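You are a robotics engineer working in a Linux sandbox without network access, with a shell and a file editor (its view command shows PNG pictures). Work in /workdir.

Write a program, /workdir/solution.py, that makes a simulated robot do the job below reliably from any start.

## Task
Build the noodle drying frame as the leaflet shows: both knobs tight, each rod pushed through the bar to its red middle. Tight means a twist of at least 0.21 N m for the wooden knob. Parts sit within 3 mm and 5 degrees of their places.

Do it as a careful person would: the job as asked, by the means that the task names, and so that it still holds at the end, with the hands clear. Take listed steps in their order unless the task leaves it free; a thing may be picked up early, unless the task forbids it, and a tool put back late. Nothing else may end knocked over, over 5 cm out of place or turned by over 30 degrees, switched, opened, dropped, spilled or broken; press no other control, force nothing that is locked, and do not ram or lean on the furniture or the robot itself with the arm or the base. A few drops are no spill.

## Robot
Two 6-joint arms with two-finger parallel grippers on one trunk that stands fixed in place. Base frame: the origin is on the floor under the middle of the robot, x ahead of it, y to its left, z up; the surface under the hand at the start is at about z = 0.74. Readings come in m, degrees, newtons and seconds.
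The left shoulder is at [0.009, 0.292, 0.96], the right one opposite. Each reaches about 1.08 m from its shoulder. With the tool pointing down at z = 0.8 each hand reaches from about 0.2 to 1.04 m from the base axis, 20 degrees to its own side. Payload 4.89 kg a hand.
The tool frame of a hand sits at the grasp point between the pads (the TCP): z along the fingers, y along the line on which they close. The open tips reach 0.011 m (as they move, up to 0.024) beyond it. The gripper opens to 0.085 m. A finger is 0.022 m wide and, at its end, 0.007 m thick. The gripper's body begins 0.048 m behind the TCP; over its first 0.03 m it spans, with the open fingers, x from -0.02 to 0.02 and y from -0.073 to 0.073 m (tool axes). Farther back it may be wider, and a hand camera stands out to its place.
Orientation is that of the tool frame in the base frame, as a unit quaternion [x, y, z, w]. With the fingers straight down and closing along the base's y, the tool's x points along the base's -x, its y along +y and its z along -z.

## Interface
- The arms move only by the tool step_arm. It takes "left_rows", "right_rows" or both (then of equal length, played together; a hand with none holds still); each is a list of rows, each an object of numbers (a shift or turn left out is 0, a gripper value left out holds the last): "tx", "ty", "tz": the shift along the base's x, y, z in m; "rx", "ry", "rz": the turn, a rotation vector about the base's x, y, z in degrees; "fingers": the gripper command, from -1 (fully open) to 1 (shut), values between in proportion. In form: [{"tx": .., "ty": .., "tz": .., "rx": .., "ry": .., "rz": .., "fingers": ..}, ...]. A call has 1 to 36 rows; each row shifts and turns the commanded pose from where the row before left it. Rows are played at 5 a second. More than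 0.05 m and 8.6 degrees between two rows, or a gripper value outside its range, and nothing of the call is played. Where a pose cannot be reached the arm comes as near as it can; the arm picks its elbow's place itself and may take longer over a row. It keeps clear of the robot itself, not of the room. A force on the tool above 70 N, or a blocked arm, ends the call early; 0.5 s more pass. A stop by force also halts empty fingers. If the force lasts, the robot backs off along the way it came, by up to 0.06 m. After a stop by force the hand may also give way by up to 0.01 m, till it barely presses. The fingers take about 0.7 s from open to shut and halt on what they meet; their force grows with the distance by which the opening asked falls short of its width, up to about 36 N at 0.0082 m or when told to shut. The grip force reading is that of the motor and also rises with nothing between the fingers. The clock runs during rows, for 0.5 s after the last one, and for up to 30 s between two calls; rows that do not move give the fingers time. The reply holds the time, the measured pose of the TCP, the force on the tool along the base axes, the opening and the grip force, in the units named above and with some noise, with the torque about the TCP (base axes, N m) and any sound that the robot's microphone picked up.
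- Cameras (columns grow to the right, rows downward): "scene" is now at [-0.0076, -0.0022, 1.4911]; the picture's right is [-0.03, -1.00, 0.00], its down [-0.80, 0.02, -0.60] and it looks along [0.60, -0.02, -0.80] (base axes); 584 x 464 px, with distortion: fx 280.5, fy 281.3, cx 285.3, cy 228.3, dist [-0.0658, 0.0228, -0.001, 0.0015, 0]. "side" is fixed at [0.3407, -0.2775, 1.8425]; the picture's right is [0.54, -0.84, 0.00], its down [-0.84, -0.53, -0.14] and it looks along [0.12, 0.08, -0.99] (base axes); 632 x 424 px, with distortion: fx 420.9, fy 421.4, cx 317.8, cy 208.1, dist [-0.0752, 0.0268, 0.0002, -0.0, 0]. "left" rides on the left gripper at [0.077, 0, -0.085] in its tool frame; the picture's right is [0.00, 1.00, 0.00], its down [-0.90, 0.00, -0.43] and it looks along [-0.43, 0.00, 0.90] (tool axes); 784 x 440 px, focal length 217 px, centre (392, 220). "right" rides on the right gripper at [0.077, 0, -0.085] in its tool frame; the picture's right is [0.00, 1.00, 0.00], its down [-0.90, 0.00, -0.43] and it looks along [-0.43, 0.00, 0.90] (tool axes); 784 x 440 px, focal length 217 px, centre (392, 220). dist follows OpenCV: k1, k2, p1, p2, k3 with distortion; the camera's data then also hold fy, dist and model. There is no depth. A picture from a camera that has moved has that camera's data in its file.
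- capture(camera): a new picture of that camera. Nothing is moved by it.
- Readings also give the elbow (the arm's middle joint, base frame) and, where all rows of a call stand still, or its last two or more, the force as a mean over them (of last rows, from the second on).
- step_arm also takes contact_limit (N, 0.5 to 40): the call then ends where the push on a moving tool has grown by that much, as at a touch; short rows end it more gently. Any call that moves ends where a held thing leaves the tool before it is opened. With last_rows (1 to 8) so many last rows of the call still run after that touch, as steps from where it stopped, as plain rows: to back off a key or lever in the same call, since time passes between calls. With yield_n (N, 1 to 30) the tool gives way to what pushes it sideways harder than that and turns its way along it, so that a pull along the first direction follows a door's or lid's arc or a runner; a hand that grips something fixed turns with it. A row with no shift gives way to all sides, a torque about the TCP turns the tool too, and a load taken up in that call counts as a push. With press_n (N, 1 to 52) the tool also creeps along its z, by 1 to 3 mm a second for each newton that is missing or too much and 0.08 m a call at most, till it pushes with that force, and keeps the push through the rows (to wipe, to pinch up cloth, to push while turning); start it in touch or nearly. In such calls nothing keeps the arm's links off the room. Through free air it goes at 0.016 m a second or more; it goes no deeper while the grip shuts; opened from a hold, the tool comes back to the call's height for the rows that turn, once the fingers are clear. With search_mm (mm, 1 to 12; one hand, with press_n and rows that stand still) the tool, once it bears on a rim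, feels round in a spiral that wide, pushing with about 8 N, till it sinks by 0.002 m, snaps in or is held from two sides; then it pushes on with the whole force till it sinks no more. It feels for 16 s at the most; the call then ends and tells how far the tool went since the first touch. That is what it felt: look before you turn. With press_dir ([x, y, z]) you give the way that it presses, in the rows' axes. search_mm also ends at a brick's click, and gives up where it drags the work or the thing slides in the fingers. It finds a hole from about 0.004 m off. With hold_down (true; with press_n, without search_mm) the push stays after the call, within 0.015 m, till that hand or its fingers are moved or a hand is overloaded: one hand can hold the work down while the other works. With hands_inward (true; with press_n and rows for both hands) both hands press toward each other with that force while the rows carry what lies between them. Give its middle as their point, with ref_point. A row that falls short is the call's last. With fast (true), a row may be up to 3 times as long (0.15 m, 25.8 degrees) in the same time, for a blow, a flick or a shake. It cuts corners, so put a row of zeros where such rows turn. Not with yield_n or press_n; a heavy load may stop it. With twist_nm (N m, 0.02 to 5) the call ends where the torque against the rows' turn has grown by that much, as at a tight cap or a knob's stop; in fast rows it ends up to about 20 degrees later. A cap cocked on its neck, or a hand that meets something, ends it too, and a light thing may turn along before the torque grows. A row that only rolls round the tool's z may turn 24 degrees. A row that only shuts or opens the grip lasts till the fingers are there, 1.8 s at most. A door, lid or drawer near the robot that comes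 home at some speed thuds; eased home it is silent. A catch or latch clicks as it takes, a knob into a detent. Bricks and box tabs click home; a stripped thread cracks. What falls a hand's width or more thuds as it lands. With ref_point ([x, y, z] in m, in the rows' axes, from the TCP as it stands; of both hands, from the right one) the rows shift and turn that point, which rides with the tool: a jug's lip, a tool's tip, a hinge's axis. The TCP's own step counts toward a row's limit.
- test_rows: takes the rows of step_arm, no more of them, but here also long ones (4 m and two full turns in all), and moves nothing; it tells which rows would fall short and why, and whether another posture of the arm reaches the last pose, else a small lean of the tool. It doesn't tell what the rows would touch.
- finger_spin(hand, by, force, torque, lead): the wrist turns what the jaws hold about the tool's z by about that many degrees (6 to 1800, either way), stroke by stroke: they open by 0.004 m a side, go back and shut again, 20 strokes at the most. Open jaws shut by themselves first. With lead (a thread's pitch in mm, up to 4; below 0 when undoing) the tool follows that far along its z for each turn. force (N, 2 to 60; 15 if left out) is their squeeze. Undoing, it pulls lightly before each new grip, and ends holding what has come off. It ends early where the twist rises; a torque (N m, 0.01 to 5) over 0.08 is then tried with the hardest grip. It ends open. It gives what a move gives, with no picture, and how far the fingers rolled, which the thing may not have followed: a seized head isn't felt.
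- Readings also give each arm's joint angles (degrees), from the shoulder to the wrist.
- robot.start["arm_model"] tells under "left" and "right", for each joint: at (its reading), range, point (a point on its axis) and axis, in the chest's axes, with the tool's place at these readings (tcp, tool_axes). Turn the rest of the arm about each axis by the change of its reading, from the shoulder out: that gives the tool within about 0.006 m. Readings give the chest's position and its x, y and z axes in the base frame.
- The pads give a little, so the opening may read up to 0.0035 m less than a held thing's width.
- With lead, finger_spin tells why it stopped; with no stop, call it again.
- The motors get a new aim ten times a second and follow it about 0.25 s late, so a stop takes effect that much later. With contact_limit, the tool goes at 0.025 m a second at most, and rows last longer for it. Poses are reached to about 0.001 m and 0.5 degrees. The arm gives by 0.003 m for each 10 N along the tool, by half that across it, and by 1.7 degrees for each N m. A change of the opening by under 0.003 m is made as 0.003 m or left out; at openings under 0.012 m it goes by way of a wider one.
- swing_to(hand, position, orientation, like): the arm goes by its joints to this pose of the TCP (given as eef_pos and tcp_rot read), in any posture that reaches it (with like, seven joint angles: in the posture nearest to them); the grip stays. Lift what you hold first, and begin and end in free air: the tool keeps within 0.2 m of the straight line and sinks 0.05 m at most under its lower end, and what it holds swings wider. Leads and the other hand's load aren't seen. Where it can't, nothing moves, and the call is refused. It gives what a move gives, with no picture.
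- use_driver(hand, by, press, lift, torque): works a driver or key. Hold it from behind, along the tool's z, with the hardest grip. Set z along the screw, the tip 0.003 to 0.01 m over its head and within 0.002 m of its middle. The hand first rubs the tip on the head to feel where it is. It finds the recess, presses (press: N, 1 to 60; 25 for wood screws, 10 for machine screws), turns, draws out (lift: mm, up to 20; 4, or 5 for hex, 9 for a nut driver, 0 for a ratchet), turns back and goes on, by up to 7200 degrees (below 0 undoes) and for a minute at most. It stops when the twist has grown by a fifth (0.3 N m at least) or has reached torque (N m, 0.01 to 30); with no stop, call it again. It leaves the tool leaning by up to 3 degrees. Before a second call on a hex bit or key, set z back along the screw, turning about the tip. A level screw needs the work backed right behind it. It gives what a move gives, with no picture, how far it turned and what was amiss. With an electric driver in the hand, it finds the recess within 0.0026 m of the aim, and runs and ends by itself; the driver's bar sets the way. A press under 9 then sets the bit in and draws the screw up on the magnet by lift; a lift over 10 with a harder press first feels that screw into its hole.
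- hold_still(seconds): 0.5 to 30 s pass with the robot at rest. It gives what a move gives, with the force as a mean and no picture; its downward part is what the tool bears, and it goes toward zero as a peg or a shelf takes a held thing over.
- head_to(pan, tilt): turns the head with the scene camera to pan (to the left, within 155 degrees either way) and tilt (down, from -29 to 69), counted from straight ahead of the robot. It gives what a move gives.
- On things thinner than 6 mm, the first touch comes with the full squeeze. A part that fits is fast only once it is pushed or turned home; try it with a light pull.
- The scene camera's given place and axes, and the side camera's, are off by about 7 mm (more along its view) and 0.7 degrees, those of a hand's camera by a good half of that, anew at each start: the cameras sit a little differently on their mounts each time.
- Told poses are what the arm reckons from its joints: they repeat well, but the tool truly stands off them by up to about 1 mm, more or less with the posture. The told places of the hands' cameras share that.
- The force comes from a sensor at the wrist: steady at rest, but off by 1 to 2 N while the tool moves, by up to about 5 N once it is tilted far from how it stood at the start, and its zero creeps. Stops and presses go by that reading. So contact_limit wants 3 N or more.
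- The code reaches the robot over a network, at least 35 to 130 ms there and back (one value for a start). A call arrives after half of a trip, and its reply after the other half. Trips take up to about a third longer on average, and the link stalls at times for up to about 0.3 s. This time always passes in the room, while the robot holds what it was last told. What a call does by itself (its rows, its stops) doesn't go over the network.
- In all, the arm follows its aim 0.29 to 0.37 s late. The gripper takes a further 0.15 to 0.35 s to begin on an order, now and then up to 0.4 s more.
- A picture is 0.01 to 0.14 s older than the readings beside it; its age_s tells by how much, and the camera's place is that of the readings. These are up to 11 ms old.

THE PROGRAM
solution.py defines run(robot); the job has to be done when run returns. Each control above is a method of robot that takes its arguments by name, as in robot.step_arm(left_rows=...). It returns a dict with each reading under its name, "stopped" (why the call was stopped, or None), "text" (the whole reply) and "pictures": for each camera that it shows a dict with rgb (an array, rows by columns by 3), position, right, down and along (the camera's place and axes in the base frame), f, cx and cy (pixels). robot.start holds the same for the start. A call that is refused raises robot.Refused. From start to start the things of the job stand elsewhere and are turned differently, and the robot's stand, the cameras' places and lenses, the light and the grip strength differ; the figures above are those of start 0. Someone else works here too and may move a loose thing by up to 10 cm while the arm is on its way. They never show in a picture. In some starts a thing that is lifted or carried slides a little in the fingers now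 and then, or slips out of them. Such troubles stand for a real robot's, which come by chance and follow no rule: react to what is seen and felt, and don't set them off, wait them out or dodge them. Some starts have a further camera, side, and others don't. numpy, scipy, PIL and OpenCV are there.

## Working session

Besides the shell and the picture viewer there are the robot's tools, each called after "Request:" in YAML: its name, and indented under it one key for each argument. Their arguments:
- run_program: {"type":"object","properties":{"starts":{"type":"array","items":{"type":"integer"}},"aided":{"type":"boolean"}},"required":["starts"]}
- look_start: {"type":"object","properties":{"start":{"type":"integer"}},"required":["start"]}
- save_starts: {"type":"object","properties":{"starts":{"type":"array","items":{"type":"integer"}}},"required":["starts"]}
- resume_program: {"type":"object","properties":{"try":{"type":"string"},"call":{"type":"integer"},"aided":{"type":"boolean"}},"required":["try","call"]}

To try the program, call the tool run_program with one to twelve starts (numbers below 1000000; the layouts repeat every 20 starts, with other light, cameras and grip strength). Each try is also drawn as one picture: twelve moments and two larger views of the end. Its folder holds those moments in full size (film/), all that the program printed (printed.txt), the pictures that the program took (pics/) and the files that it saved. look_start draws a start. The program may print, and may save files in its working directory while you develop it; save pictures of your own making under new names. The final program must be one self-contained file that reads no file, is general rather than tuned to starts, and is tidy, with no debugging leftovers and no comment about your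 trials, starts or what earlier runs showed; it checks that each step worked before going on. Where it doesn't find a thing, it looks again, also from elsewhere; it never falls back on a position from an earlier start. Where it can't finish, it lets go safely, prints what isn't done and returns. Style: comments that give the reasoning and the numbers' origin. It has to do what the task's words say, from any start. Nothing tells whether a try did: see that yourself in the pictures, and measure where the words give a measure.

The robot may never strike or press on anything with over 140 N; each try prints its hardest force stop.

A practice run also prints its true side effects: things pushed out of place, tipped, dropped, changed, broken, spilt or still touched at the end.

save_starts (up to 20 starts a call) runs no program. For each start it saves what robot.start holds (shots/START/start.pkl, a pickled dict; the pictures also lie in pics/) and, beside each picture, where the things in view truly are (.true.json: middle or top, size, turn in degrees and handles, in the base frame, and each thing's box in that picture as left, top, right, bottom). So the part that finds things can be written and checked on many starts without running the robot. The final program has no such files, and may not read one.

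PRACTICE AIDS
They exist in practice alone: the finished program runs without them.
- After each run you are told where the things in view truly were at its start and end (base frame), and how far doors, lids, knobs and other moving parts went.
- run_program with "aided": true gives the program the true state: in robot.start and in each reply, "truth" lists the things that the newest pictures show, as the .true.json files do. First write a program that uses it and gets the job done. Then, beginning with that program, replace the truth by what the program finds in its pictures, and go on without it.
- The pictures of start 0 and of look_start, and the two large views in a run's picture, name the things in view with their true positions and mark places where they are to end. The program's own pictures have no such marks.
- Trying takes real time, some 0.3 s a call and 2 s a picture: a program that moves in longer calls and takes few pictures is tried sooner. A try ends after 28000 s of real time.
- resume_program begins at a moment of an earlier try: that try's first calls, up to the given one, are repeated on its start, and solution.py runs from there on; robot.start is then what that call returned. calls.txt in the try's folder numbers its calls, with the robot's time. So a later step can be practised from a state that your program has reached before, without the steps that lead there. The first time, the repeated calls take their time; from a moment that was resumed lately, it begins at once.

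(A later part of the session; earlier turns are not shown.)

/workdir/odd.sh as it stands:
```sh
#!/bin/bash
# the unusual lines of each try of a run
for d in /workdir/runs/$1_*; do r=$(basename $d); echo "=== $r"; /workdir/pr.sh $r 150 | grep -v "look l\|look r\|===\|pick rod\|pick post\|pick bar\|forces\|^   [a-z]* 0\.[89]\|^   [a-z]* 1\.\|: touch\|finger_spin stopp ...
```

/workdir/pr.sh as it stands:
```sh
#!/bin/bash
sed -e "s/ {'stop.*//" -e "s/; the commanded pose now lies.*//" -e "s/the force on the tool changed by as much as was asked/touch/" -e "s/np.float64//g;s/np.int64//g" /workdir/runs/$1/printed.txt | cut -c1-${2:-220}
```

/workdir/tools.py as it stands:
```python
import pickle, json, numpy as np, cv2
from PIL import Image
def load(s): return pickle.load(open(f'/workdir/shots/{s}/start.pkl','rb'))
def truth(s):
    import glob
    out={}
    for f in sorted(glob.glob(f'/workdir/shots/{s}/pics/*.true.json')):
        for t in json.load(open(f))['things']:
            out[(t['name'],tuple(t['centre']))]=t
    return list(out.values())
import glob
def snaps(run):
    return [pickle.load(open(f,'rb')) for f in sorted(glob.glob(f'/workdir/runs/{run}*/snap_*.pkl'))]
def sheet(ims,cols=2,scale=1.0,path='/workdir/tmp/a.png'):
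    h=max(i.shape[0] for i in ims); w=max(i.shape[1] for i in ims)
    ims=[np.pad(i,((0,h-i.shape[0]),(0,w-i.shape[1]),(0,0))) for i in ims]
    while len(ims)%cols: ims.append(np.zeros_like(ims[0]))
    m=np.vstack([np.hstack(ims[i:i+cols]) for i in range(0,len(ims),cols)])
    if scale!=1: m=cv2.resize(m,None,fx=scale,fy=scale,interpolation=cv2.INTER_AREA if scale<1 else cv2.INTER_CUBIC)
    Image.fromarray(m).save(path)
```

```bash
cd /workdir; cat src/f_plan.py; ./odd.sh 011 | tail -n +151
```

```text
# ----------------------------------------------------------------- places, and how to get there

ROUND = ('knob', 'rod')
# The turns that leave a part looking the same, but for a round part's spin.
FLIPS = {'post': [pose(), turn(Z, 180)], 'bar': [pose()] + [turn(axis, 180) for axis in (X, Y, Z)],
         'knob': [pose()], 'rod': [pose(), turn(Y, 180)]}
# Where along its length a part may be gripped.
GRIP_AT = {'post': (0, 0.03, -0.03, 0.06), 'bar': (0, 0.02, -0.02, 0.05, -0.05), 'knob': (0.005, 0),
           'rod': (0.05, -0.05, 0.09, -0.09, 0.06, -0.06, 0)}
THREAD = 0.006      # a knob rests this high on its stud, and has 1 mm a turn to go
SET_BACK = 0.025    # a part first stops this far short of its way in, as it may have slid
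HOVER = 0.055       # the fingers first stop this far over a part,
LOOK_WIDTH = 0.06   # and this far apart, so that it shows between them
RELEASE = 0.012     # the jaws open by this much to let go
TIGHT_GAP = 0.002   # least gap for the fingers when they go in to grip or to place


def levelled(T):
    """A round part's pose, spun so that its y is level."""
    return pose(T[:3, 3], aim(T[:3, 2], np.cross(Z, T[:3, 2]) + 1e-6 * Y))


def grasps(part):
    """Tool poses in a part's frame that close flat on it, with their widths and costs."""
    # The fingertips go past the part's middle; only flat sides can do with less.
    depths = (0.008, 0.005, 0.002) + (() if part.kind in ROUND else (-0.001, -0.004))
    spin, tilt, along, depth = np.array(list(itertools.product(
        range(0, 360, 15 if part.kind in ROUND else 90), range(0, 360, 10),
        GRIP_AT[part.kind], depths))).T
    axes = turn(Z, spin) @ turn(Y, tilt)
    up = (part.pose @ axes)[:, 2]
    # From above, within about 60 degrees, and with the jaws nearly level.
    keep = (up[:, 2] < -0.45) & (np.abs(up[:, 1]) < 0.55)
    axes, along, depth, up = axes[keep], along[keep], depth[keep], up[keep]
    widths = np.ptp(axes[:, :3, 1] @ part.shape.corners.T, axis=1)
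    holds = pose(along[:, None] * Z) @ axes @ pose((depth - tip_reach(widths))[:, None] * Z)
    return holds, widths, (0.008 - depth) / 0.004 + 8 * np.abs(up[:, 1]) + 1 + up[:, 2]


class Site:
    """A place in the frame, and the straight way into it."""
    # The way begins about 7 mm clear of the frame.
    LENGTH = {'post': 0.025, 'bar': 0.041, 'knob': 0.014, 'rod': ROD_HALF + BAR_HALF + 0.008}
    # The fingers' lean from straight down, away from the robot. Leaning, the hand's camera
    # looks along the part at its hole. A rod is held behind the place where it meets the bar.
    LEAN = {'post': 50, 'bar': 0, 'knob': 0, 'rod': 30}
    GRIP = {'post': 0 * X, 'bar': 0 * X, 'knob': 0.005 * Z, 'rod': -0.05 * X}
    # Where along its length a part first meets the frame.
    LEADING = {'post': [-0.121], 'bar': [-POST_Y, POST_Y], 'knob': [-0.0155], 'rod': [ROD_HALF]}

    def __init__(self, kind, y, bench, *supports):
        self.kind, self.y, self.bench, self.supports = kind, y, bench, supports
        self.length = self.LENGTH[kind]
        self.hands = ('right',) if kind == 'rod' else HANDS     # the left steadies the frame
        self.entry = None           # the tool's pose at the beginning of the way in
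        self.checked, self.tight, self.tries = False, False, 0

    def __str__(self):
        return self.kind + (f' at {self.y * 1000:+.0f} mm' if self.y else '')

    @property
    def part(self):
        return next((part for part in self.bench.parts if part.site is self), None)

    @property
    def done(self):
        return self.checked and self.part is not None

    def stands(self):
        """The pose of what stands here; if nothing does, of what should."""
        return self.pose() if self.part is None else self.nearest_flip(self.part.pose)

    def pose(self):
        """Where the part belongs, going by the parts that carry it."""
        base = self.bench.base.pose
        if self.kind == 'post':
            return base @ pose([0, self.y, POST_OVER_BASE])
        if self.kind == 'rod':
            return self.supports[0].stands() @ pose(-self.y * Z) @ turn(Y, 90)
        pins = [(site.stands() @ pose((BAR_OVER_BASE - POST_OVER_BASE) * Z))[:3, 3]
                for site in self.supports]
        if self.kind == 'knob':
            return pose(pins[0] + KNOB_OVER_BAR * base[:3, 2], base[:3, :3])
        right, left = pins
        level = unit(np.cross(left - right, base[:3, 2]))
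        return pose((left + right) / 2, aim(np.cross(level, base[:3, 2]), base[:3, 2]))

    def way(self):
        return self.pose()[:3, 2] if self.kind == 'rod' else -self.bench.base.pose[:3, 2]

    def flip_for(self, T):
        """The flip that brings the place's pose nearest to a part's pose T."""
        flips = np.array(FLIPS[self.kind])
        likeness = dot((self.pose() @ flips)[:, :3, :3].swapaxes(1, 2), T[:3, :3].T)
        return flips[(likeness[:, 2] if self.kind in ROUND else likeness.sum(1)).argmax()]

    def nearest_flip(self, T):
        return T @ inv(self.flip_for(T))

    def nearest(self, T, back=0.0):
        """Of the poses that are as good as the place's own, the nearest to T, set back."""
        S = shifted(self.pose() @ self.flip_for(T), -back * self.way())
        return pose(S[:3, 3], aim(S[:3, 2], T[:3, 1])) if self.kind in ROUND else S

    def misfit(self, T):
        """How far a part at T has still to go, its leading end is aside, and it is turned."""
        S, way = self.nearest(T), self.way()
        short = (S[:3, 3] - T[:3, 3]) @ way
        aside = np.cross(self.leading(S) - self.leading(T), way)
        return short, norm(aside).max(), norm(change(T, S)[3:])

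    def leading(self, T):
        return carry(self.nearest_flip(T), np.outer(self.LEADING[self.kind], Z))

    def targets(self, part):
        poses = self.pose() @ np.array(FLIPS[self.kind])
        if self.kind in ROUND:
            spins = turn(Z, np.arange(0, 360, 30 if self.kind == 'knob' else 15))
            poses = (np.array([levelled(T) for T in poses])[:, None] @ spins).reshape(-1, 4, 4)
        if part.site is self or (part.hand and self.misfit(part.pose)[1] < 0.01):
            poses = self.nearest(part.pose)[None]
        return poses, np.zeros(len(poses))

    def cost(self, tools, q):
        """How ill each tool pose suits the work at this place."""
        lean = angle(tools[..., :3, 2], turn(Y, -self.LEAN[self.kind])[:3, :3] @ -Z)
        pads = tools[..., :3, 3] + 0.015 * tools[..., :3, 2]
        cost = lean / 10 + norm(pads - self.pose()[:3, 3] - self.GRIP[self.kind]) / 0.015
        if self.kind == 'knob':     # the wrist has to turn about its axis, and is wound back
            return np.where(lean < 27, cost + lean / 4 + np.abs(q[..., 5] + 140) / 60, np.inf)
        return cost + 5 * (tools[..., 0, 0] > 0.3)      # the camera is better on the near side


class Spot:
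    """Any free place on the board, to put a part down and take it anew."""
    kind, length, hands = 'spot', 0.012, HANDS

    def __init__(self, bench):
        self.bench = bench

    def way(self):
        return -Z

    def targets(self, part):
        bench, ground = self.bench, self.bench.ground(part)
        # A knob on its head gets upright by way of its side: a hand cannot turn it in one go.
        rests, costs = (turn(Y, [0, 70, 90, 180]), [0, 20, 25, 40]) if part.kind == 'knob' else \
            (LYING[0] @ turn(Z, [0, 90, 180, 270]), [0] * 4)
        x, y, yaw, rest = np.array(list(itertools.product(
            np.arange(-0.12, 0.13, 0.04), np.arange(-0.36, 0.37, 0.04), range(0, 360, 90),
            range(len(rests))))).T
        rest = rest.astype(int)
        poses = bench.board.pose @ pose(np.column_stack([x, y, 0 * x])) @ turn(Z, yaw) \
            @ np.array(rests)[rest]
        poses = shifted(poses, (bench.table_z + BOARD_THICK + 0.005 * (part.kind == 'rod')
                                - carry(poses, part.shape.corners)[..., 2].min(1))[:, None] * Z)
        points = carry(poses, part.shape.points[::1 + len(part.shape.points) // 40])
        around = points[:, :, None] + box(0.02, 0.02, (0,))
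        free = np.abs(ground.height(around) - bench.table_z - BOARD_THICK).max((1, 2)) < 0.003
        # It is of no use to put a part back as it lay; away from the frame there is more room.
        moved = change(part.pose, poses)
        free &= (norm(moved[:, :3]) > 0.06) | (angle(poses[:, :3, 2], part.pose[:3, 2]) > 45)
        room = SHAPES['base'].solids[0].at(bench.base.pose).distance(poses[:, :3, 3])
        costs = np.array(costs)[rest] + norm(moved[:, :3]) / 0.3 - np.minimum(room, 0.15) / 0.025
        # A few of each kind are enough: the best, and ever fewer of the rest.
        best = [k for kind in set(zip(rest, yaw)) for rank, k in enumerate(sorted(
            np.flatnonzero(free & (rest == kind[0]) & (yaw == kind[1])), key=costs.item))
                if rank in (0, 2, 5, 9, 15, 24, 38, 60)]
        if not part.hand:
            return poses[best], costs[best]
        # Where it lay before is the last resort, but there a rod does not roll away.
        return (np.concatenate([part.last[None], poses[best]]),
                np.append(-20 if part.kind == 'rod' else 60, costs[best]))

    def cost(self, tools, q):
        lean = angle(tools[..., :3, 2], -Z)
        over_board = lowest(tools) > self.bench.table_z + BOARD_THICK
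        return np.where((lean < 70) & over_board, lean / 30, np.inf)


Plan = namedtuple('Plan', 'hand hold width opening target')


def alike(A, B):
    """Whether poses are within about 25 mm or 30 degrees of each other."""
    return np.linalg.norm((A - B)[..., :3, :] * [1.35, 1.35, 1.35, 40], axis=(-2, -1)) < 1


def choose(rig, part, site):
    """The best clear way to grip a part, unless a hand has it, and to bring it to a place."""
    if part.hand:
        hands, holds, widths, hold_costs = ([part.hand], inv(part.in_hand)[None],
                                            [rig.width(part.hand)], 0)
    else:
        if part.kind in ROUND:
            part.pose = levelled(part.pose)
        hands, (holds, widths, hold_costs) = site.hands, grasps(part)
    targets, target_costs = site.targets(part)
    if not len(targets) or not len(holds):
        return None
    grips, tools, costs = part.pose @ holds, targets[:, None] @ holds, []
    for hand in hands:
        arm = rig.arms[hand]
        (now, _), (first, spare0), (then, spare1) = map(arm.solve, (rig.tcp(hand), grips, tools))
        spare = np.minimum(spare0, spare1)
        cost = (target_costs[:, None] + hold_costs + site.cost(tools, then)
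                + np.maximum(20 - spare, 0) / 5 + (norm(first - now) + norm(then - first)) / 200)
        for by, failed in rig.tried:
            cost = cost + 2.5 * (by == hand) * (alike(tools, failed) | alike(grips, failed))
        costs.append(np.where((spare > 4) & (lowest(grips) > rig.table_z), cost, np.inf))
    costs = np.array(costs)
    solids = {hand: rig.surroundings(hand, part) for hand in hands}

    def clear(hand, poses, width, also=(), gap=TIGHT_GAP):
        # A grip that has been made already will do as long as nothing touches.
        least = 0.0005 if part.hand else gap
        return rig.clearance(hand, poses, solids[hand] + list(also), width).min() > least

    @functools.cache
    def opening(hand, k):
        """The widest opening with which the fingers can go down round the part."""
        if part.hand:
            return widths[k]
        down = shifted(grips[k], np.array([0, 0.012, 0.03, HOVER])[:, None] * Z)
        if clear(hand, down[:1], widths[k]) and clear(hand, down[-1:], LOOK_WIDTH, gap=MARGIN / 2):
            return next((widths[k] + more for more in (0.024, 0.013, 0.007)
                         if clear(hand, down, widths[k] + more, part.solids())), None)
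        return None

    way_in = -np.linspace(0, site.length + SET_BACK, 6)[:, None] * site.way()
    order = np.argsort(costs, axis=None)[:np.isfinite(costs).sum()]
    gripping = (option for option in zip(*np.unravel_index(order, costs.shape))
                if opening(hands[option[0]], option[2]))
    for h, t, k in itertools.islice(gripping, 1000):
        hand, tool = hands[h], tools[t, k]
        if clear(hand, shifted(tool, way_in), widths[k]) and \
                clear(hand, tool @ pose([0 * Z, -0.02 * Z, -0.05 * Z]), widths[k] + RELEASE):
            return Plan(hand, holds[k], widths[k], opening(hand, k), targets[t])
    return None
    #172 seek knob True m0.96 n142 err [ 1.9  1.4 -0.5] tilt 7/0.0
  #172 pick knob left w31+24 hold [ 0.  0. 21.] pick z[-0. -0. -1.] place z[ 0.  0. -1.] at [0.456 0.19  1.014]
      #200 finger_spin stopped: the twist at the wrist rose to the torque asked for {'fingers rolled': 644.0, 'strokes': 6}
#404 t=1094 --- take stock
the frame is built
end 414 1120.7 82.773691636
=== 011_start136
   knob 0.62 570 
    #27 seek knob True m0.97 n155 err [1.8 0.5 0.6] tilt 0/0.0
no clear way for the left arm
#103 t=230 --- take stock
    #114 seek knob True m0.97 n151 err [2.  1.  0.5] tilt 0/0.0
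  #114 pick knob left w31+24 hold [ 0.  0. 21.] pick z[-0. -0. -1.] place z[ 0.  0. -1.] at [0.505 0.01  1.013]
      #142 finger_spin stopped: the twist at the wrist rose to the torque asked for {'fingers rolled': 710.0, 'strokes': 7}
    #150 seek knob True m0.96 n154 err [2.1 0.8 0.5] tilt 0/0.0
  #150 pick knob left w31+24 hold [ 0.  3. 19.] pick z[-0.   -0.17 -0.98] place z[-0.14 -0.1  -0.99] at [0.506 0.29  1.014]
      #178 finger_spin stopped: the twist at the wrist rose to the torque asked for {'fingers rolled': 652.0, 'strokes': 6}
#390 t=1086 --- take stock
the frame is built
end 400 1112.4 96.479265918
=== 011_start137
   knob 0.60 693 
   knob 0.56 691 
    #27 seek knob True m0.99 n151 err [-1.2  1.6  0.1] tilt 0/0.0
    #31 seek knob False m0.59 n227 
    #33 seek knob False m0.68 n142 
    #35 seek knob False m0.63 n78 
    #37 seek knob True m0.79 n69 err [ 3.5  2.4 -1.8] tilt 70/90.2
    #117 seek knob True m0.86 n148 err [-0.1  1.   0.3] tilt 70/69.0
    #121 seek knob True m0.88 n154 err [-0.9  1.4  0.8] tilt 0/0.0
  #121 pick knob left w31+24 hold [ 0.  5. 20.] pick z[-0.   -0.34 -0.94] place z[-0.33 -0.1  -0.94] at [ 0.505 -0.09   1.012]
      #153 finger_spin stopped: the twist at the wrist rose to the torque asked for {'fingers rolled': 653.0, 'strokes': 6}
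    #161 seek knob True m0.89 n148 err [0.  0.9 0.2] tilt 70/69.5
  #161 pick knob left w31+24 hold [-14.   0.   8.] pick z[ 0.16  0.05 -0.99] place z[-0.87 -0.   -0.5 ] at [0.549 0.371 0.769]
    #182 seek knob True m0.96 n153 err [-1.8  0.3  0.3] tilt 0/0.0
  #182 pick knob left w31+24 hold [ 0.  0. 21.] pick z[-0. -0. -1.] place z[ 0.  0. -1.] at [0.504 0.191 1.014]
      #210 finger_spin stopped: the twist at the wrist rose to the torque asked for {'fingers rolled': 700.0, 'strokes': 7}
#413 t=1105 --- take stock
the frame is built
end 423 1131.2 86.806071549
=== 011_start138
   leaflet 0.70 120 
the bar does not go home
#123 t=236 --- take stock
    #166 seek knob True m0.94 n144 err [-1.3 -0.4  0.9] tilt 0/0.0
  #166 pick knob left w31+24 hold [ 1.  5. 20.] pick z[-0.09 -0.33 -0.94] place z[-0.34 -0.05 -0.94] at [ 0.504 -0.089  1.013]
      #194 finger_spin stopped: the twist at the wrist rose to the torque asked for {'fingers rolled': 700.0, 'strokes': 7}
    #202 seek knob True m0.98 n150 err [-1.4 -0.5  0.8] tilt 0/0.0
  #202 pick knob left w31+24 hold [ 1.  3. 21.] pick z[-0.04 -0.17 -0.98] place z[-0.13 -0.11 -0.99] at [0.504 0.19  1.014]
      #230 finger_spin stopped: it turns too hard, or the strokes slip, at about 0.26 N m {'fingers rolled': 700.0, 'strokes': 7}
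the knob at +140 mm is not tight yet
#232 t=768 --- take stock
      #243 finger_spin stopped: the twist at the wrist rose to the torque asked for {'fingers rolled': 202.0, 'strokes': 5}
#446 t=1160 --- take stock
the frame is built
end 456 1186.1 94.734434844
```

```bash
cd /workdir; ls runs | tail -15; ls runs/011_start138 | grep -v '^look_\|^cp_' ; cat pr.sh; ./pr.sh 011_start138 | sed -n 1,140p
```

```text
010_start108
010_start111
010_start3
011_start120
011_start124
011_start126
011_start129
011_start130
011_start132
011_start133
011_start134
011_start135
011_start136
011_start137
011_start138
calls.txt
film
film.png
first.pkl
log.pkl
pics
printed.txt
solution.py
#!/bin/bash
sed -e "s/ {'stop.*//" -e "s/; the commanded pose now lies.*//" -e "s/the force on the tool changed by as much as was asked/touch/" -e "s/np.float64//g;s/np.int64//g" /workdir/runs/$1/printed.txt | cut -c1-${2:-220}
table 0.7396765616147373
   base 0.94 2241 
   board 0.91 1172 
   leaflet 0.70 120 
   bar 0.94 1891 err [-0.1  0.1  0.1] tilt 0/90.0
   post 0.89 949 err [-1.1 -0.1  0.1] tilt 90/89.9
   post 0.87 837 err [-1.3 -0.1  0. ] tilt 90/90.0
   rod 0.84 713 err [0.2 0.1 0.2] tilt 90/90.0
   rod 0.84 668 err [ 0.4 -0.   0.3] tilt 90/90.0
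   rod 0.85 595 err [ 0.5 -0.1  0.3] tilt 90/90.1
   rod 0.82 594 err [0.4 0.  0.4] tilt 90/89.9
   rod 0.80 625 err [0.4 0.  1.2] tilt 90/89.4
   rod 0.94 557 err [ 0.7 -0.3  0.2] tilt 90/90.1
   knob 0.92 463 err [-0.9 -0.2  0.6] tilt 0/0.3
   knob 0.90 478 err [-0.9 -0.5  0.5] tilt 0/0.5
#22 t=53 cpu=25 === post at -140 mm
  #22 pick post left w32+24 hold [-17.   0.  14.] pick z[-0.64  0.03 -0.77] place z[ 0.77  0.   -0.64] at [ 0.505 -0.09   0.884]
    #25 look l post m0.94 n112 err [-0.7  0.  -0.1] tilt 90/90.0  moved 0.4 0.0
    #31 look l post(held) m0.90 n84 err [-1.1  0.3 -0.1] tilt 90/90.0 misfit -63.2 432.9 90.1 moved 0.8 0.2
    #34 look lr post(held) m0.91 n155 err [0.  0.6 0.2] tilt 1/0.5 misfit 51.1 1.0 0.5 moved 0.9 0.1
    #37 look lr post(held) m0.91 n169 err [-0.3  0.4  0.8] tilt 0/0.2 misfit 25.8 0.4 0.1 moved 0.8 0.1
      #40 step_arm stopped: stopped in row 9 (left hand): touch
    #40 look lr post(held) m0.98 n141 err [0.3 0.2 0.8] tilt 0/0.1 misfit 0.8 0.2 0.2 moved 0.1 0.3
    #44 look lr post m0.95 n197 err [0.2 0.1 0.5] tilt 0/0.0 misfit 0.5 0.1 0.2 moved 0.2 0.2
#47 t=122 cpu=30 === post at +140 mm
  #47 pick post left w32+24 hold [-17.   0.  14.] pick z[-0.64  0.   -0.77] place z[ 0.77  0.   -0.64] at [0.504 0.19  0.884]
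    #49 look l post m0.96 n112 err [-1.3 -0.2 -0.1] tilt 90/90.1  moved 0.2 0.2
    #55 look l post(held) m0.90 n84 err [-1.9 -0.2 -0.5] tilt 90/90.2 misfit -63.4 236.7 90.4 moved 0.4 0.3
    #58 look lr post(held) m0.89 n162 err [-0.2 -0.4 -0.7] tilt 0/0.1 misfit 51.5 1.4 0.1 moved 1.7 0.2
    #61 look lr post(held) m0.93 n169 err [-0.4 -0.1  0.6] tilt 0/0.3 misfit 25.9 0.7 0.2 moved 0.8 0.2
      #64 step_arm stopped: stopped in row 9 (left hand): touch
    #64 look lr post(held) m0.97 n143 err [-0.7 -0.1  0.4] tilt 0/0.2 misfit 0.6 0.1 0.1 moved 0.1 0.2
    #68 look lr post m0.95 n202 err [-0.8 -0.   0.4] tilt 0/0.1 misfit 0.5 0.3 0.3 moved 0.1 0.4
#71 t=168 cpu=34 === bar
  #71 pick bar left w30+24 hold [ 0. 16.  3.] pick z[-0.01  0.18 -0.98] place z[ 0.    0.17 -0.98] at [0.504 0.05  0.984]
    #73 look l bar m1.00 n125 err [-0.2 -0.6  0.4] tilt 0/90.1  moved 0.8 0.0
    #79 look l bar(held) m1.00 n61 err [ 0.3 -0.2  0.2] tilt 0/90.0 misfit -161.0 154.2 10.0 moved 0.1 0.1
    #82 look lr bar(held) m0.91 n268 err [-0.7  0.8 -1.3] tilt 1/89.8 misfit 65.3 1.3 0.4 moved 1.8 0.2
    #85 look lr bar(held) m0.87 n287 err [ 0.1  0.7 -1.3] tilt 1/89.7 misfit 40.5 0.8 0.3 moved 0.8 0.1
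      #88 step_arm stopped: stopped in row 9 (left hand): touch
    #88 look lr bar(held) m0.82 n347 err [-0.6  0.6 -1.4] tilt 4/93.8 misfit 16.1 1.4 3.8 moved 0.6 4.0
    #91 look lr bar(held) m0.77 n255 err [-0.9  0.8 -1.4] tilt 4/93.8 misfit 41.2 0.8 3.8 moved 0.5 0.1
    #94 look lr bar(held) m0.78 n285 err [-0.8  1.5 -1.3] tilt 0/90.1 misfit 41.3 1.2 0.2 moved 0.5 0.1
    #97 look lr bar(held) m0.80 n288 err [ 0.1  1.5 -0.9] tilt 0/90.1 misfit 40.7 0.7 0.2 moved 0.1 0.0
      #100 step_arm stopped: stopped in row 9 (left hand): touch
    #100 look lr bar(held) m0.83 n355 err [-0.7  1.5 -1.3] tilt 4/93.7 misfit 16.1 1.1 3.7 moved 0.3 3.8
    #103 look lr bar(held) m0.74 n258 err [-0.2  1.6 -1.4] tilt 4/93.7 misfit 41.2 0.9 3.8 moved 0.1 0.3
    #106 look lr bar(held) m0.74 n289 err [ 0.1  1.4 -1.9] tilt 1/90.2 misfit 40.9 1.5 0.4 moved 0.7 0.4
    #109 look lr bar(held) m0.72 n283 err [ 0.5  1.2 -1.6] tilt 0/90.2 misfit 40.9 1.2 0.6 moved 0.5 0.1
    #112 look lr bar(held) m0.72 n293 err [ 0.   1.2 -1.8] tilt 1/89.8 misfit 40.7 0.8 0.5 moved 0.4 0.2
      #115 step_arm stopped: stopped in row 9 (left hand): touch
    #115 look lr bar(held) m0.82 n359 err [-0.3  1.4 -1. ] tilt 4/93.7 misfit 16.2 1.9 3.8 moved 0.9 3.8
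    #118 look lr bar(held) m0.75 n255 err [-0.1  1.2 -1.9] tilt 4/93.7 misfit 41.5 1.1 3.8 moved 0.8 0.4
    #121 look lr bar(held) m0.79 n291 err [-0.2  1.3 -2. ] tilt 1/89.7 misfit 41.4 0.7 0.4 moved 0.3 0.2
the bar does not go home
#123 t=236 --- take stock
    #125 base m0.89 n350 err [-0.7 -0.4  0.6] tilt 0/0.1
    #125 look lr post m0.96 n160 err [-0.  -0.3  0.4] tilt 0/0.2 misfit -0.3 0.7 0.1 moved 0.2 0.2
    #125 look lr post m0.94 n152 err [-1.1 -0.5  0.3] tilt 0/0.3 misfit -0.3 0.5 0.4 moved 1.0 0.0
#128 t=251 cpu=49 === bar
    #130 look lr bar(held) m0.91 n207 err [-0.2  0.8 -0.2] tilt 0/90.0 misfit 66.5 1.4 0.6 moved 1.3 0.2
    #133 look lr bar(held) m0.88 n225 err [0.  0.6 0.4] tilt 1/90.0 misfit 42.3 1.4 0.4 moved 0.4 0.1
    #136 look lr bar(held) m0.80 n223 err [ 0.1  0.6 -0.2] tilt 0/89.9 misfit 40.6 1.2 0.4 moved 0.3 0.3
    #139 look lr bar(held) m0.79 n222 err [0.4 0.4 0.2] tilt 0/89.9 misfit 41.1 0.9 0.3 moved 0.3 0.1
      #142 step_arm stopped: stopped in row 9 (left hand): touch
    #142 look lr bar(held) m0.86 n339 err [-0.   0.9 -0.3] tilt 4/93.4 misfit 16.2 0.5 3.5 moved 0.3 3.6
    #145 look lr bar(held) m0.89 n237 err [-0.7  0.9 -0.5] tilt 4/93.5 misfit 41.3 2.2 3.5 moved 0.4 0.3
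    #148 look lr bar(held) m0.92 n229 err [-0.8  0.2 -0.3] tilt 0/89.9 misfit 41.5 1.0 0.3 moved 0.5 0.2
    #151 look lr bar(held) m0.90 n231 err [-0.9 -0.1  0.1] tilt 0/89.9 misfit 41.0 0.4 0.3 moved 0.2 0.0
      #154 step_arm stopped: stopped in row 13 (left hand): touch
    #154 look lr bar(held) m0.93 n383 err [-0.2  0.2  0.5] tilt 0/90.0 misfit 0.1 0.8 0.5 moved 0.5 0.2
    #158 look lr bar m0.91 n477 err [-0.3  0.3  0.2] tilt 0/89.9 misfit -0.2 0.9 0.5 moved 0.4 0.1
#161 t=289 cpu=55 === knob at -140 mm
    #166 seek knob True m0.94 n144 err [-1.3 -0.4  0.9] tilt 0/0.0
  #166 pick knob left w31+24 hold [ 1.  5. 20.] pick z[-0.09 -0.33 -0.94] place z[-0.34 -0.05 -0.94] at [ 0.504 -0.089  1.013]
    #168 look l knob m0.98 n71 err [-0.8 -0.2  1. ] tilt 0/0.1  moved 0.5 0.1
    #174 look l knob(held) m0.86 n74 err [-0.8 -0.1 -0.5] tilt 1/0.4 misfit -189.3 349.8 0.3 moved 0.7 0.5
    #177 look lr knob(held) m0.90 n137 err [0.4 0.4 0.8] tilt 1/0.2 misfit 39.8 0.9 0.1 moved 0.7 0.4
    #180 look lr knob(held) m0.86 n138 err [0.1 0.1 0. ] tilt 1/0.2 misfit 14.1 0.2 0.1 moved 0.1 0.0
      #183 step_arm stopped: stopped in row 5 (left hand): touch
    #183 look lr knob(held) m0.85 n136 err [0.7 0.1 0.9] tilt 0/0.1 misfit 5.8 0.5 0.1 moved 0.1 0.1
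      #190 finger_spin stopped: None {'fingers rolled': 720.0, 'strokes': 6}
      #192 finger_spin stopped: None {'fingers rolled': 720.0, 'strokes': 6}
      #194 finger_spin stopped: the twist at the wrist rose to the torque asked for {'fingers rolled': 700.0, 'strokes': 7}
    #196 look l knob m0.95 n66 err [-1.   0.2  1.1] tilt 0/0.1 misfit 0.1 0.3 0.0 moved 1.3 0.1
#197 t=532 cpu=60 === knob at +140 mm
    #202 seek knob True m0.98 n150 err [-1.4 -0.5  0.8] tilt 0/0.0
  #202 pick knob left w31+24 hold [ 1.  3. 21.] pick z[-0.04 -0.17 -0.98] place z[-0.13 -0.11 -0.99] at [0.504 0.19  1.014]
    #204 look l knob m0.97 n68 err [-0.9 -0.1  0.9] tilt 0/0.0  moved 0.6 0.0
    #210 look l knob(held) m0.85 n64 err [-0.2  0.1  0.7] tilt 1/0.3 misfit -189.0 97.6 0.3 moved 0.6 0.1
    #213 look lr knob(held) m0.75 n116 err [-1.2 -0.3  0.1] tilt 1/0.2 misfit 38.2 0.9 0.2 moved 0.6 0.3
    #216 look lr knob(held) m0.75 n126 err [-1.1  0.3 -0. ] tilt 1/0.4 misfit 13.0 0.7 0.4 moved 0.2 0.1
      #219 step_arm stopped: stopped in row 5 (left hand): touch
    #219 look lr knob(held) m0.67 n128 err [-1.1  0.3  0.2] tilt 0/0.5 misfit 5.2 0.1 0.4 moved 0.3 0.0
      #226 finger_spin stopped: None {'fingers rolled': 720.0, 'strokes': 6}
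      #228 finger_spin stopped: None {'fingers rolled': 720.0, 'strokes': 6}
      #230 finger_spin stopped: it turns too hard, or the strokes slip, at about 0.26 N m {'fingers rolled': 700.0, 'strokes': 7}
the knob at +140 mm is not tight yet
#232 t=768 --- take stock
    #235 base m0.80 n392 err [-0.5 -0.3  0.3] tilt 0/0.1
    #235 look lr post m0.99 n191 err [-0.4  0.1  0.5] tilt 0/0.2 misfit 0.2 0.2 1.0 moved 0.1 0.0
    #235 look lr post m0.99 n188 err [-0.5 -0.2  0.1] tilt 0/0.0 misfit -0.2 0.3 0.9 moved 0.1 0.0
    #235 look lr bar m0.94 n517 err [-0.6  0.2  0. ] tilt 0/90.0 misfit -0.2 0.3 0.4 moved 0.0 0.0
    #235 look lr knob m0.87 n155 err [-0.4  0.3  0.8] tilt 0/0.2 misfit -0.2 0.3 0.1 moved 0.3 0.0
    #235 look lr knob m0.96 n90 err [-0.6 -0.3  0.3] tilt 0/0.2 misfit -0.3 0.1 0.1 moved 0.1 0.1
#239 t=785 cpu=68 === knob at +140 mm
      #243 finger_spin stopped: the twist at the wrist rose to the torque asked for {'fingers rolled': 202.0, 'strokes': 5}
    #245 look l knob m0.93 n66 err [-1.2 -0.3  0.4] tilt 0/0.2 misfit -0.3 0.2 0.1 moved 0.7 0.1
#246 t=834 cpu=68 === rod at +100 mm
    #248 base m0.91 n198 err [-0.5 -0.3  0.3] tilt 0/0.1
  #251 pick rod right w10+13 hold [-15.   4.  56.] pick z[ 0.34  0.24 -0.91] place z[ 0.34  0.   -0.94] at [0.504 0.15  0.984]
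    #253 look r rod m1.00 n106 err [0.1 0.  0.3] tilt 90/90.0  moved 0.1 0.0
    #259 look r rod(held) m0.90 n94 err [0.2 0.2 0. ] tilt 90/90.0 misfit -45.1 355.2 0.2 moved 0.3 0.3
    #261 look lr rod(held) m0.94 n171 err [-0.1 -0.3  0.2] tilt 90/90.2 misfit 158.3 1.0 0.2 moved 0.8 0.1
    #264 look lr rod(held) m0.94 n171 err [-0.2  0.3  0.7] tilt 90/90.2 misfit 133.5 0.5 0.3 moved 0.3 0.0
      forces [0.  0.1 0.5 0.4 0.4 0.4]
    #277 look lr rod(held) m0.97 n98 err [-0.8  0.  -0. ] tilt 90/89.5 misfit -0.9 1.8 0.9 moved 0.6 0.7
    #281 look lr rod m0.97 n146 err [-1.  -0.2  0.8] tilt 90/90.0 misfit -0.8 1.7 0.7 moved 0.8 0.5
#283 t=898 cpu=73 === rod at +60 mm
  #283 pick rod right w10+13 hold [-15.   0.  58.] pick z[ 0.5   0.   -0.87] place z[ 0.51  0.   -0.86] at [0.504 0.11  0.984]
    #285 look r rod m1.00 n104 err [ 0.1 -0.   0.5] tilt 90/90.1  moved 0.3 0.2
    #291 look r rod(held) m0.89 n91 err [ 0.1  0.1 -0.1] tilt 90/89.9 misfit -44.5 350.8 0.3 moved 0.7 0.3
    #293 look lr rod(held) m0.95 n176 err [-0.6 -0.1  0.6] tilt 90/90.3 misfit 158.0 1.0 0.1 moved 0.9 0.2
    #296 look lr rod(held) m0.96 n178 err [ 0.1 -0.   0. ] tilt 90/90.3 misfit 133.3 0.6 0.0 moved 0.2 0.1
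      forces [0.  0.2 0.3 0.2 0.6 0.3]
    #309 look lr rod(held) m0.95 n104 err [-0.5 -0.3  0.1] tilt 90/90.3 misfit 0.0 0.4 0.1 moved 0.3 0.1
    #313 look lr rod m0.98 n155 err [-0.8  0.5  0.7] tilt 90/89.9 misfit 0.2 1.7 0.7 moved 0.5 0.4
#315 t=952 cpu=77 === rod at +20 mm
  #315 pick rod right w10+13 hold [-15.   0.  58.] pick z[ 0.5   0.   -0.87] place z[ 0.51  0.   -0.86] at [0.505 0.07  0.984]
    #317 look r rod m0.98 n104 err [-0.1  0.   0.6] tilt 90/89.9  moved 0.6 0.1
    #323 look r rod(held) m0.94 n91 err [0.2 0.4 1. ] tilt 90/90.0 misfit -44.4 346.0 0.2 moved 0.7 0.2
    #325 look lr rod(held) m0.95 n180 err [-0.4 -0.1  0.2] tilt 90/90.2 misfit 157.8 0.6 0.2 moved 1.0 0.0
    #328 look lr rod(held) m0.94 n182 err [-0.2 -0.   0.7] tilt 90/90.1 misfit 133.6 1.0 0.2 moved 0.5 0.0
    #331 look lr rod(held) m0.95 n182 err [-0.2  0.   0.7] tilt 90/90.1 misfit 133.5 0.5 0.2 moved 0.1 0.0
      forces [0.  0.3 0.5 0.5 0.3 0.4]
    #344 look lr rod(held) m0.96 n114 err [-0.1 -0.   0.4] tilt 90/90.3 misfit 0.7 0.4 0.4 moved 0.3 0.3
    #348 look lr rod m0.96 n155 err [-0.4  0.4  0.6] tilt 90/90.0 misfit 0.9 1.5 0.5 moved 0.9 0.4
#350 t=1006 cpu=81 === rod at -20 mm
  #350 pick rod right w10+13 hold [-16.   0.  56.] pick z[ 0.34  0.   -0.94] place z[ 0.35  0.   -0.94] at [0.505 0.03  0.984]
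    #352 look r rod m1.00 n104 err [ 0.3 -0.1  0.4] tilt 90/90.0  moved 0.2 0.1
```

```bash
cd /workdir; cat dev.py; cat tmp/show.py; awk 'length>100 {print FILENAME": "FNR": "length}' src/*.py
```

```text
import sys,time; sys.path.insert(0,'/workdir')
import glob
for f in sorted(glob.glob('/workdir/src/*.py')): exec(compile(open(f).read(),f,'exec'))
from tools import *
np.set_printoptions(precision=4,suppress=True,linewidth=170)
NAMES={'frame post':'post','holed bar':'bar','drying rod':'rod','wooden knob':'knob','frame base':'base','noodle frame board':'board','noodle drying frame leaflet':'leaflet'}
def tcp(d,h): return pose(d[h+'_eef_pos'],Rotation.from_quat(d[h+'_tcp_rot']).as_matrix())
def mkview(p,d,A,mounts):
    cam=min(HANDS,key=lambda h:norm(p['position']-np.array(d[h+'_eef_pos'])))
    if 'dist' in p: cam='scene'
    return View(p,cam,mounts[cam],[s for h in HANDS for s in A[h].solids(tcp(d,h),d[h+'_gripper_width'])])
def draw(view,things,k=2,crop=None,robot=False,dots=True):
    im=np.clip(view.rgb,0,255).astype(np.uint8)
    if robot:
        m=view.silhouette(view.robot); im[cv2.morphologyEx(m,cv2.MORPH_GRADIENT,np.ones((2,2),np.uint8))>0]=(0,255,255)
    im=cv2.resize(im,None,fx=k,fy=k,interpolation=cv2.INTER_CUBIC)
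    S=solids_of(things)
    for t in things:
        if t.pose is None: continue
        i,px,n,o=view.predict(t,S)
        if not len(i): continue
        off,cl=view.match(px,n,1.5); ok=cl*(abs(off-view.halo*o)<.9)>.5
        for u,g in zip((px+.5)*k-.5,ok): cv2.circle(im,tuple(np.rint(u*16).astype(int)),8 if k<4 else 16,(0,255,0) if g else (255,0,255),-1,cv2.LINE_8,4)
    if crop is not None:
        c,w,h=crop
        if len(c)==3: c=view.pixels(carry(inv(view.eye),np.array([c])))[0]
        im=cv2.getRectSubPix(im,(w,h),tuple(map(float,np.rint((np.array(c)+.5)*k))))
    return im
def err(t,T):
    c=[x for x in T if NAMES[x['name']]==t.kind]
    if not c or t.pose is None: return None
    x=min(c,key=lambda x:norm(np.array(x['centre'])-t.pose[:3,3]))
    return (t.pose[:3,3]-x['centre'])*1e3, x['tilt'], angle(t.pose[:3,2],Z)
def true_things(T):
    out=[]
    for x in T:
        k=NAMES[x['name']]; c=np.array(x['centre'])
        if k in('base','leaflet'): R=turn(Z,x['yaw']+90)
        elif k=='board': R=pose(); c=c*[1,1,0]+[0,0,.747]
        elif k=='bar': R=turn(Z,x['yaw']+90)@turn(X,90)
        elif k=='knob': R=turn(Z,x['yaw'])@turn(X,x['tilt'])
        else: R=turn(Z,x['yaw']+90)@turn(Y,x['tilt'])
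        out.append(Thing(k,pose(c)@R))
    return out

class Still:
    def __init__(s,start): s.start=start
    def capture(s,camera): return dict(s.start,pictures={camera:s.start['pictures'][camera]})
    def head_to(s,**k): return s.start
class Done(Exception): pass
def readlog(run):
    f=open(glob.glob(f'/workdir/runs/{run}/log.pkl')[0],'rb'); out=[]
    while True:
        try: out.append(pickle.load(f))
        except EOFError: return out
def logviews(L,b):
    V=[]
    for name,k,r in L[1:]:
        b.state.update(r)
        if name=='capture':
            c=k['camera']; V.append(View(r['pictures'][c],c,b.mounts[c],[s for h in HANDS for s in b.body(h)]))
    return V
def fake_base(b,T):
    b.base.pose=[t for t in true_things(T) if t.kind=='base'][0].pose
def readlog(run):
    f=open(glob.glob(f'/workdir/runs/{run}/log.pkl')[0],'rb'); out=[]
    while True:
        try: out.append(pickle.load(f))
        except EOFError: return out
def unpack(p):
    return p if p['rgb'].ndim==3 else dict(p,rgb=cv2.imdecode(p['rgb'],1))
def moves(run,thr=0.003,kinds=None):
    L=readlog(run); last={}
    for name,k,r in L:
        by={}
        for x in r.get('truth',[]): by.setdefault(NAMES[x['name']],[]).append(x)
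        for kind,xs in by.items():
            if kinds and kind not in kinds: continue
            for x in xs:
                old=last.get(kind,[])
                if not any(norm(np.array(o['centre'])-x['centre'])<thr and abs(o['tilt']-x['tilt'])<3 for o in old):
                    print(r.get('n',0),name,r.get('t'),kind,x['centre'],x['yaw'],x['tilt']); last.setdefault(kind,[]).append(x)
_w=open('/workdir/tmp/dev_job.py').read()
exec(_w[_w.index('def dump_state'):_w.index('def true_err')])
class Replay:
    """Serves the logged pictures from call n on."""
    Refused=RuntimeError
    def __init__(s,L,first): s.L={r.get('n',0):(name,k,r) for name,k,r in L}; s.start=first; s.n=0; s.truth=None
    def capture(s,camera):
        for n in range(s.n+1,s.n+4):
            name,k,r=s.L[n]
            if name=='capture' and k['camera']==camera: break
        else: raise KeyError
        s.n=n; s.truth=r.get('truth'); return dict(r,pictures={camera:unpack(r['pictures'][camera])})
_logs={}
def at_look(run,n,cls=None):
    folder=glob.glob(f'/workdir/runs/{run}')[0]
    if run not in _logs: _logs.clear(); _logs[run]=readlog(run)
    r=Replay(_logs[run],pickle.load(open(folder+'/first.pkl','rb'))); j=(cls or Job)(r)
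    d,hands,focus=pickle.load(open(f'{folder}/look_{n}.pkl','rb')); load_state(j,d); r.n=n
    return j,hands,[j.things[k] for k in focus]
def looks(run): return sorted(int(f.split('_')[-1][:-4]) for f in glob.glob(f'/workdir/runs/{run}/look_*.pkl'))
exec(open('/workdir/dev.py').read())
run=sys.argv[1]; ims=[]
for n in map(int,sys.argv[2:]):
    j,hands,focus=at_look(run,n); V=[j.picture(h) for h in hands]; g=j.compare(V,focus)
    print(n,[(t.kind,round(float(t.match),2),int(t.shown)) for t in j.known(j.leaflet) if t.shown>5])
    ims+=[draw(v,j.known(j.leaflet),k=1.5 if 0 else 1,robot=True) for v in V]
import pickle; pickle.dump(ims,open('tmp/ims.pkl','wb'))
rows=[np.hstack(ims[i:i+2]+[0*ims[0]]*(2-len(ims[i:i+2]))) for i in range(0,len(ims),2)]
cv2.imwrite('tmp/a.png',np.vstack(rows)[...,::-1])
src/d_motion.py: 146: 101
src/e_scene.py: 55: 101
```

```bash
cd /workdir; ./pr.sh 011_start136 200 | awk '/=== bar/{p=1} p' | head -24; echo; ./pr.sh 011_start124 200 | awk '/=== post/{p=1} p' | head -24; cat mock.py | head -80
```

```text
#75 t=180 cpu=35 === bar
  #75 pick bar right w30+24 hold [ 0. 16. -3.] pick z[ 0.02 -0.17 -0.99] place z[ 0.   -0.17 -0.99] at [0.505 0.15  0.984]
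    #78 look r bar m1.00 n118 err [0.6 0.  0.1] tilt 0/90.1  moved 0.8 0.1
    #84 look r bar(held) m0.98 n61 err [0.2 0.  0.2] tilt 0/90.2 misfit -160.9 161.5 1.3 moved 0.5 0.2
    #88 look lr bar(held) m0.93 n266 err [ 0.7 -0.1 -0.3] tilt 1/90.3 misfit 65.9 1.2 0.3 moved 0.4 0.2
    #91 look lr bar(held) m0.87 n238 err [-0.1  0.1  0.4] tilt 1/90.2 misfit 40.8 1.2 0.3 moved 0.4 0.1
    #94 look lr bar(held) m0.93 n241 err [-0.  -0.  -0.1] tilt 1/90.2 misfit 41.4 0.9 0.3 moved 0.2 0.0
      #97 step_arm stopped: stopped in row 13 (right hand): touch
    #97 look lr bar(held) m0.94 n343 err [ 0.6 -0.   0.2] tilt 1/90.1 misfit 0.5 0.5 0.1 moved 0.2 0.2
    #101 look lr bar m0.92 n411 err [ 0.5 -0.1  0. ] tilt 0/90.1 misfit 0.2 0.5 0.4 moved 0.2 0.5
no clear way for the left arm
#103 t=230 --- take stock
    #106 base m0.82 n401 err [0.6 0.3 0. ] tilt 0/0.1
    #106 look lr post m0.96 n228 err [ 0.3 -0.1 -0.6] tilt 0/0.1 misfit -0.5 0.6 0.4 moved 0.0 0.0
    #106 look lr post m0.97 n181 err [1.  0.2 0. ] tilt 0/0.2 misfit -0.2 0.2 0.5 moved 0.0 0.0
    #106 look lr bar m0.94 n662 err [ 0.7 -0.1 -0.3] tilt 0/90.1 misfit -0.0 0.4 0.7 moved 0.0 0.0
#110 t=268 cpu=59 === knob at -140 mm
    #114 seek knob True m0.97 n151 err [2.  1.  0.5] tilt 0/0.0
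  #114 pick knob left w31+24 hold [ 0.  0. 21.] pick z[-0. -0. -1.] place z[ 0.  0. -1.] at [0.505 0.01  1.013]
    #116 look l knob m0.99 n65 err [1.2 0.8 0.3] tilt 0/0.0  moved 0.9 0.1
    #122 look l knob(held) m0.96 n51 err [1.2 0.6 0.2] tilt 0/0.4 misfit -189.3 321.0 0.4 moved 0.3 0.5
    #125 look lr knob(held) m0.79 n131 err [ 0.1 -0.2 -1. ] tilt 1/0.6 misfit 38.1 2.4 0.5 moved 1.4 0.5
    #128 look lr knob(held) m0.79 n121 err [ 0.6 -0.4 -0.2] tilt 1/0.4 misfit 15.0 0.2 0.2 moved 0.8 0.2
      #131 step_arm stopped: stopped in row 5 (left hand): touch

#22 t=51 cpu=25 === post at -140 mm
  #22 pick post left w32+13 hold [-17.   0.  14.] pick z[-0.64  0.03 -0.76] place z[ 0.77 -0.   -0.64] at [ 0.505 -0.09   0.884]
    #25 look l post m0.93 n106 err [1.5 0.7 0.6] tilt 90/90.1  moved 0.3 0.0
    #31 look l post(held) m0.82 n88 err [ 3.   0.6 -3.7] tilt 90/92.9 misfit -67.4 434.3 93.0 moved 4.5 2.8
    #33 look l post(held) m0.81 n83 err [ 3.5  0.1 -4.3] tilt 87/90.4 misfit -81.0 434.2 90.5 moved 0.2 0.2
      #36 step_arm stopped: stopped in row 7 (left hand): touch
    #38 look l post m0.93 n131 err [ 2.   0.8 -2.1] tilt 90/91.1  moved 2.3 0.5
the post cannot be fitted as it was held
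#39 t=100 --- take stock
    #42 base m0.87 n558 err [0.4 0.6 0.2] tilt 0/0.1
    #42 base m0.87 n558 err [0.4 0.6 0.2] tilt 0/0.1
#46 t=117 cpu=28 === post at -140 mm
  #46 pick post left w32+24 hold [-19.   0. -14.] pick z[-0.66  0.02 -0.75] place z[ 0.77 -0.   -0.64] at [ 0.505 -0.09   0.884]
    #48 look l post m0.95 n94 err [ 1.6  0.9 -1.5] tilt 90/91.3  moved 0.7 0.2
    #54 look l post(held) m0.88 n76 err [ 2.1 -0.1 -1.9] tilt 90/91.4 misfit -66.6 434.1 91.5 moved 0.5 0.2
    #57 look lr post(held) m0.92 n152 err [0.2 0.4 0.5] tilt 0/0.4 misfit 44.5 1.9 0.4 moved 6.4 0.2
    #60 look lr post(held) m0.86 n159 err [ 0.8  0.2 -0.3] tilt 1/0.2 misfit 24.7 1.4 0.3 moved 0.3 0.2
    #63 look lr post(held) m0.90 n160 err [0.8 0.2 0.7] tilt 1/0.2 misfit 25.7 0.7 0.4 moved 0.3 0.1
      #66 step_arm stopped: stopped in row 9 (left hand): touch
    #66 look lr post(held) m0.91 n133 err [ 0.3 -0.4  0.8] tilt 0/0.3 misfit 0.8 0.5 0.2 moved 0.7 0.1
    #70 look lr post m0.99 n173 err [-0.1 -0.1  0.5] tilt 0/0.2 misfit 0.6 0.5 0.5 moved 0.7 0.5
#73 t=161 cpu=32 === post at +140 mm
  #73 pick post left w32+24 hold [-17.   0.  14.] pick z[-0.64 -0.   -0.77] place z[ 0.77 -0.   -0.64] at [0.506 0.19  0.884]
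    #75 look l post m0.96 n106 err [1.9 0.6 0.9] tilt 90/90.1  moved 0.4 0.0
# kinematic mock with perfect vision, for the planner
exec(open('/workdir/dev.py').read())
class Fake:
    Refused=RuntimeError
    def __init__(s,st): s.start=st; s.st={k:v for k,v in st.items() if k!='pictures'}; s.t=0; s.n=0; s.A={h:Arm(st,h) for h in HANDS}; s.job=None; s.trace=[]
    def step_arm(s,left_rows=None,right_rows=None,**k):
        h='left' if left_rows else 'right'; rows=left_rows or right_rows; assert len(rows)<=36; T=tcp(s.st,h); s.n+=1
        q0=s.A[h].solve(T)[0]
        for r in rows:
            d=np.array([r.get(a,0.) for a in('tx','ty','tz','rx','ry','rz')]); assert norm(d[:3])<=.05 and norm(d[3:])<=8.6
            T=changed(T,d); q,sp=s.A[h].solve(T); s.t+=max(.2,norm(d[:3])/.025*('contact_limit' in k))
            if sp<0 or abs(q-q0).max()>30: print('   !! joint',h,q.round(),sp,q0.round())
            q0=q
            if 'fingers' in r:
                w=(1-r['fingers'])/2*JAW; s.t+=1
                if r['fingers']==1: w=s.job.expect
                elif abs(w-.022)<1e-6 and s.job.steadying: w=.03
                s.st[h+'_gripper_width']=w
        s.t+=.6; s.st[h+'_eef_pos']=T[:3,3].tolist(); s.st[h+'_tcp_rot']=Rotation.from_matrix(T[:3,:3]).as_quat().tolist()
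        s.trace.append((h,T)); return dict(s.st,stopped=None,text='')
    def hold_still(s,seconds): s.t+=seconds; s.n+=1; return dict(s.st,stopped=None,text='')
    def finger_spin(s,hand,**k): s.t+=170; s.n+=3; return {**s.st,'stopped':'the torque asked for','text':'','fingers rolled':2000}
class Mock(Job):
    def find_base(s):
        T=true_things(s.T); T+=[Thing('leaflet',pose([.844,-.307,.872])@turn(Z,16))]*(len(T)==13); s.truth=T; s.base.pose=[t for t in T if t.kind=='base'][0].pose
    def picture(s,c): s.pics+=1
    def calibrate(s,*a):
        T=list(s.truth)
        for t in s.things:
            u=next((u for u in T if u.kind==t.kind),None)
            if u: t.pose=u.pose; T.remove(u)
        s.furnish()
    def seek(s,t,*a): return True
    def compare(s,views,focus):
        s.base.match=1
        for t in focus:
            t.match=1
            if t.hand and s.pushing: 
                site=s.pushing; sh=site.misfit(t.pose)[0]; rest=THREAD*(site.kind=='knob')
                if sh<rest: s.glide(t.hand,s.tool_for(t,site,rest))
            if not t.hand and not t.site: t.pose=s.ground(t).settle(t.shape,t.pose[None])[0] if t.pose[2,3]<.762 and t in s.put else t.pose
        return []
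    def push_down(s,p,site): s.pushing=site; super().push_down(p,site); s.pushing=None
    def put_down(s,p):
        s.put.append(p); super().put_down(p); a=angle(p.pose[:3,2],Z)
        if p.kind=='knob' and 50<a<115: p.pose=s.ground(p).settle(p.shape,changed(p.pose,np.r_[0,0,0,unit(np.cross(Z,p.pose[:3,2]))*(70-a)])[None])[0]
        s.note('down %s %s tilt %.0f'%(p.kind,p.pose[:3,3].round(3),angle(p.pose[:3,2],Z)))
    def pick(s,part,plan):
        s.expect=plan.width; t=part.pose@plan.hold; u=plan.target@plan.hold
        s.note(f'{part.kind} {plan.hand} w{plan.width*1e3:.0f}+{(plan.opening-plan.width)*1e3:.0f} hold {(plan.hold[:3,3]*1e3).round()} pick z{t[:3,2].round(2)} x{t[:3,0].round(1)} place z{u[:3,2].round(2)} x{u[:3,0].round(1)} q{s.arms[plan.hand].solve(u)[0].round()}')
        return super().pick(part,plan)
    def watch(s,hand,target,wishes,**k):
        ok=super().watch(hand,target,wishes,**k); e=(s.tcp(hand)@CAMERA)[:3,3]-target; d=norm(e-np.atleast_2d(wishes)).min()
        if not ok or d>.1 or ('also' in k and s.verbose): print('   watch',hand,ok,e.round(2),'off %.2f'%d)
        return ok
    def note(s,t):
        if s.verbose: print('  ',t)
def mock(k,verbose=False):
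    f=Fake(load(k)); j=Mock(f); f.job=j; j.T=truth(k); j.pics=0; j.pushing=None; j.put=[]; j.verbose=verbose; t0=time.time()
    j.build()
    j.leave(); print(k,'done',sum(s.done for s in j.sites),'sim %.0f calls %d pics %d cpu %.0f'%(f.t,f.n,j.pics,time.time()-t0),flush=True); return j
if __name__=='__main__':
    for k in sys.argv[1:]: mock(int(k),len(sys.argv)<4)
```

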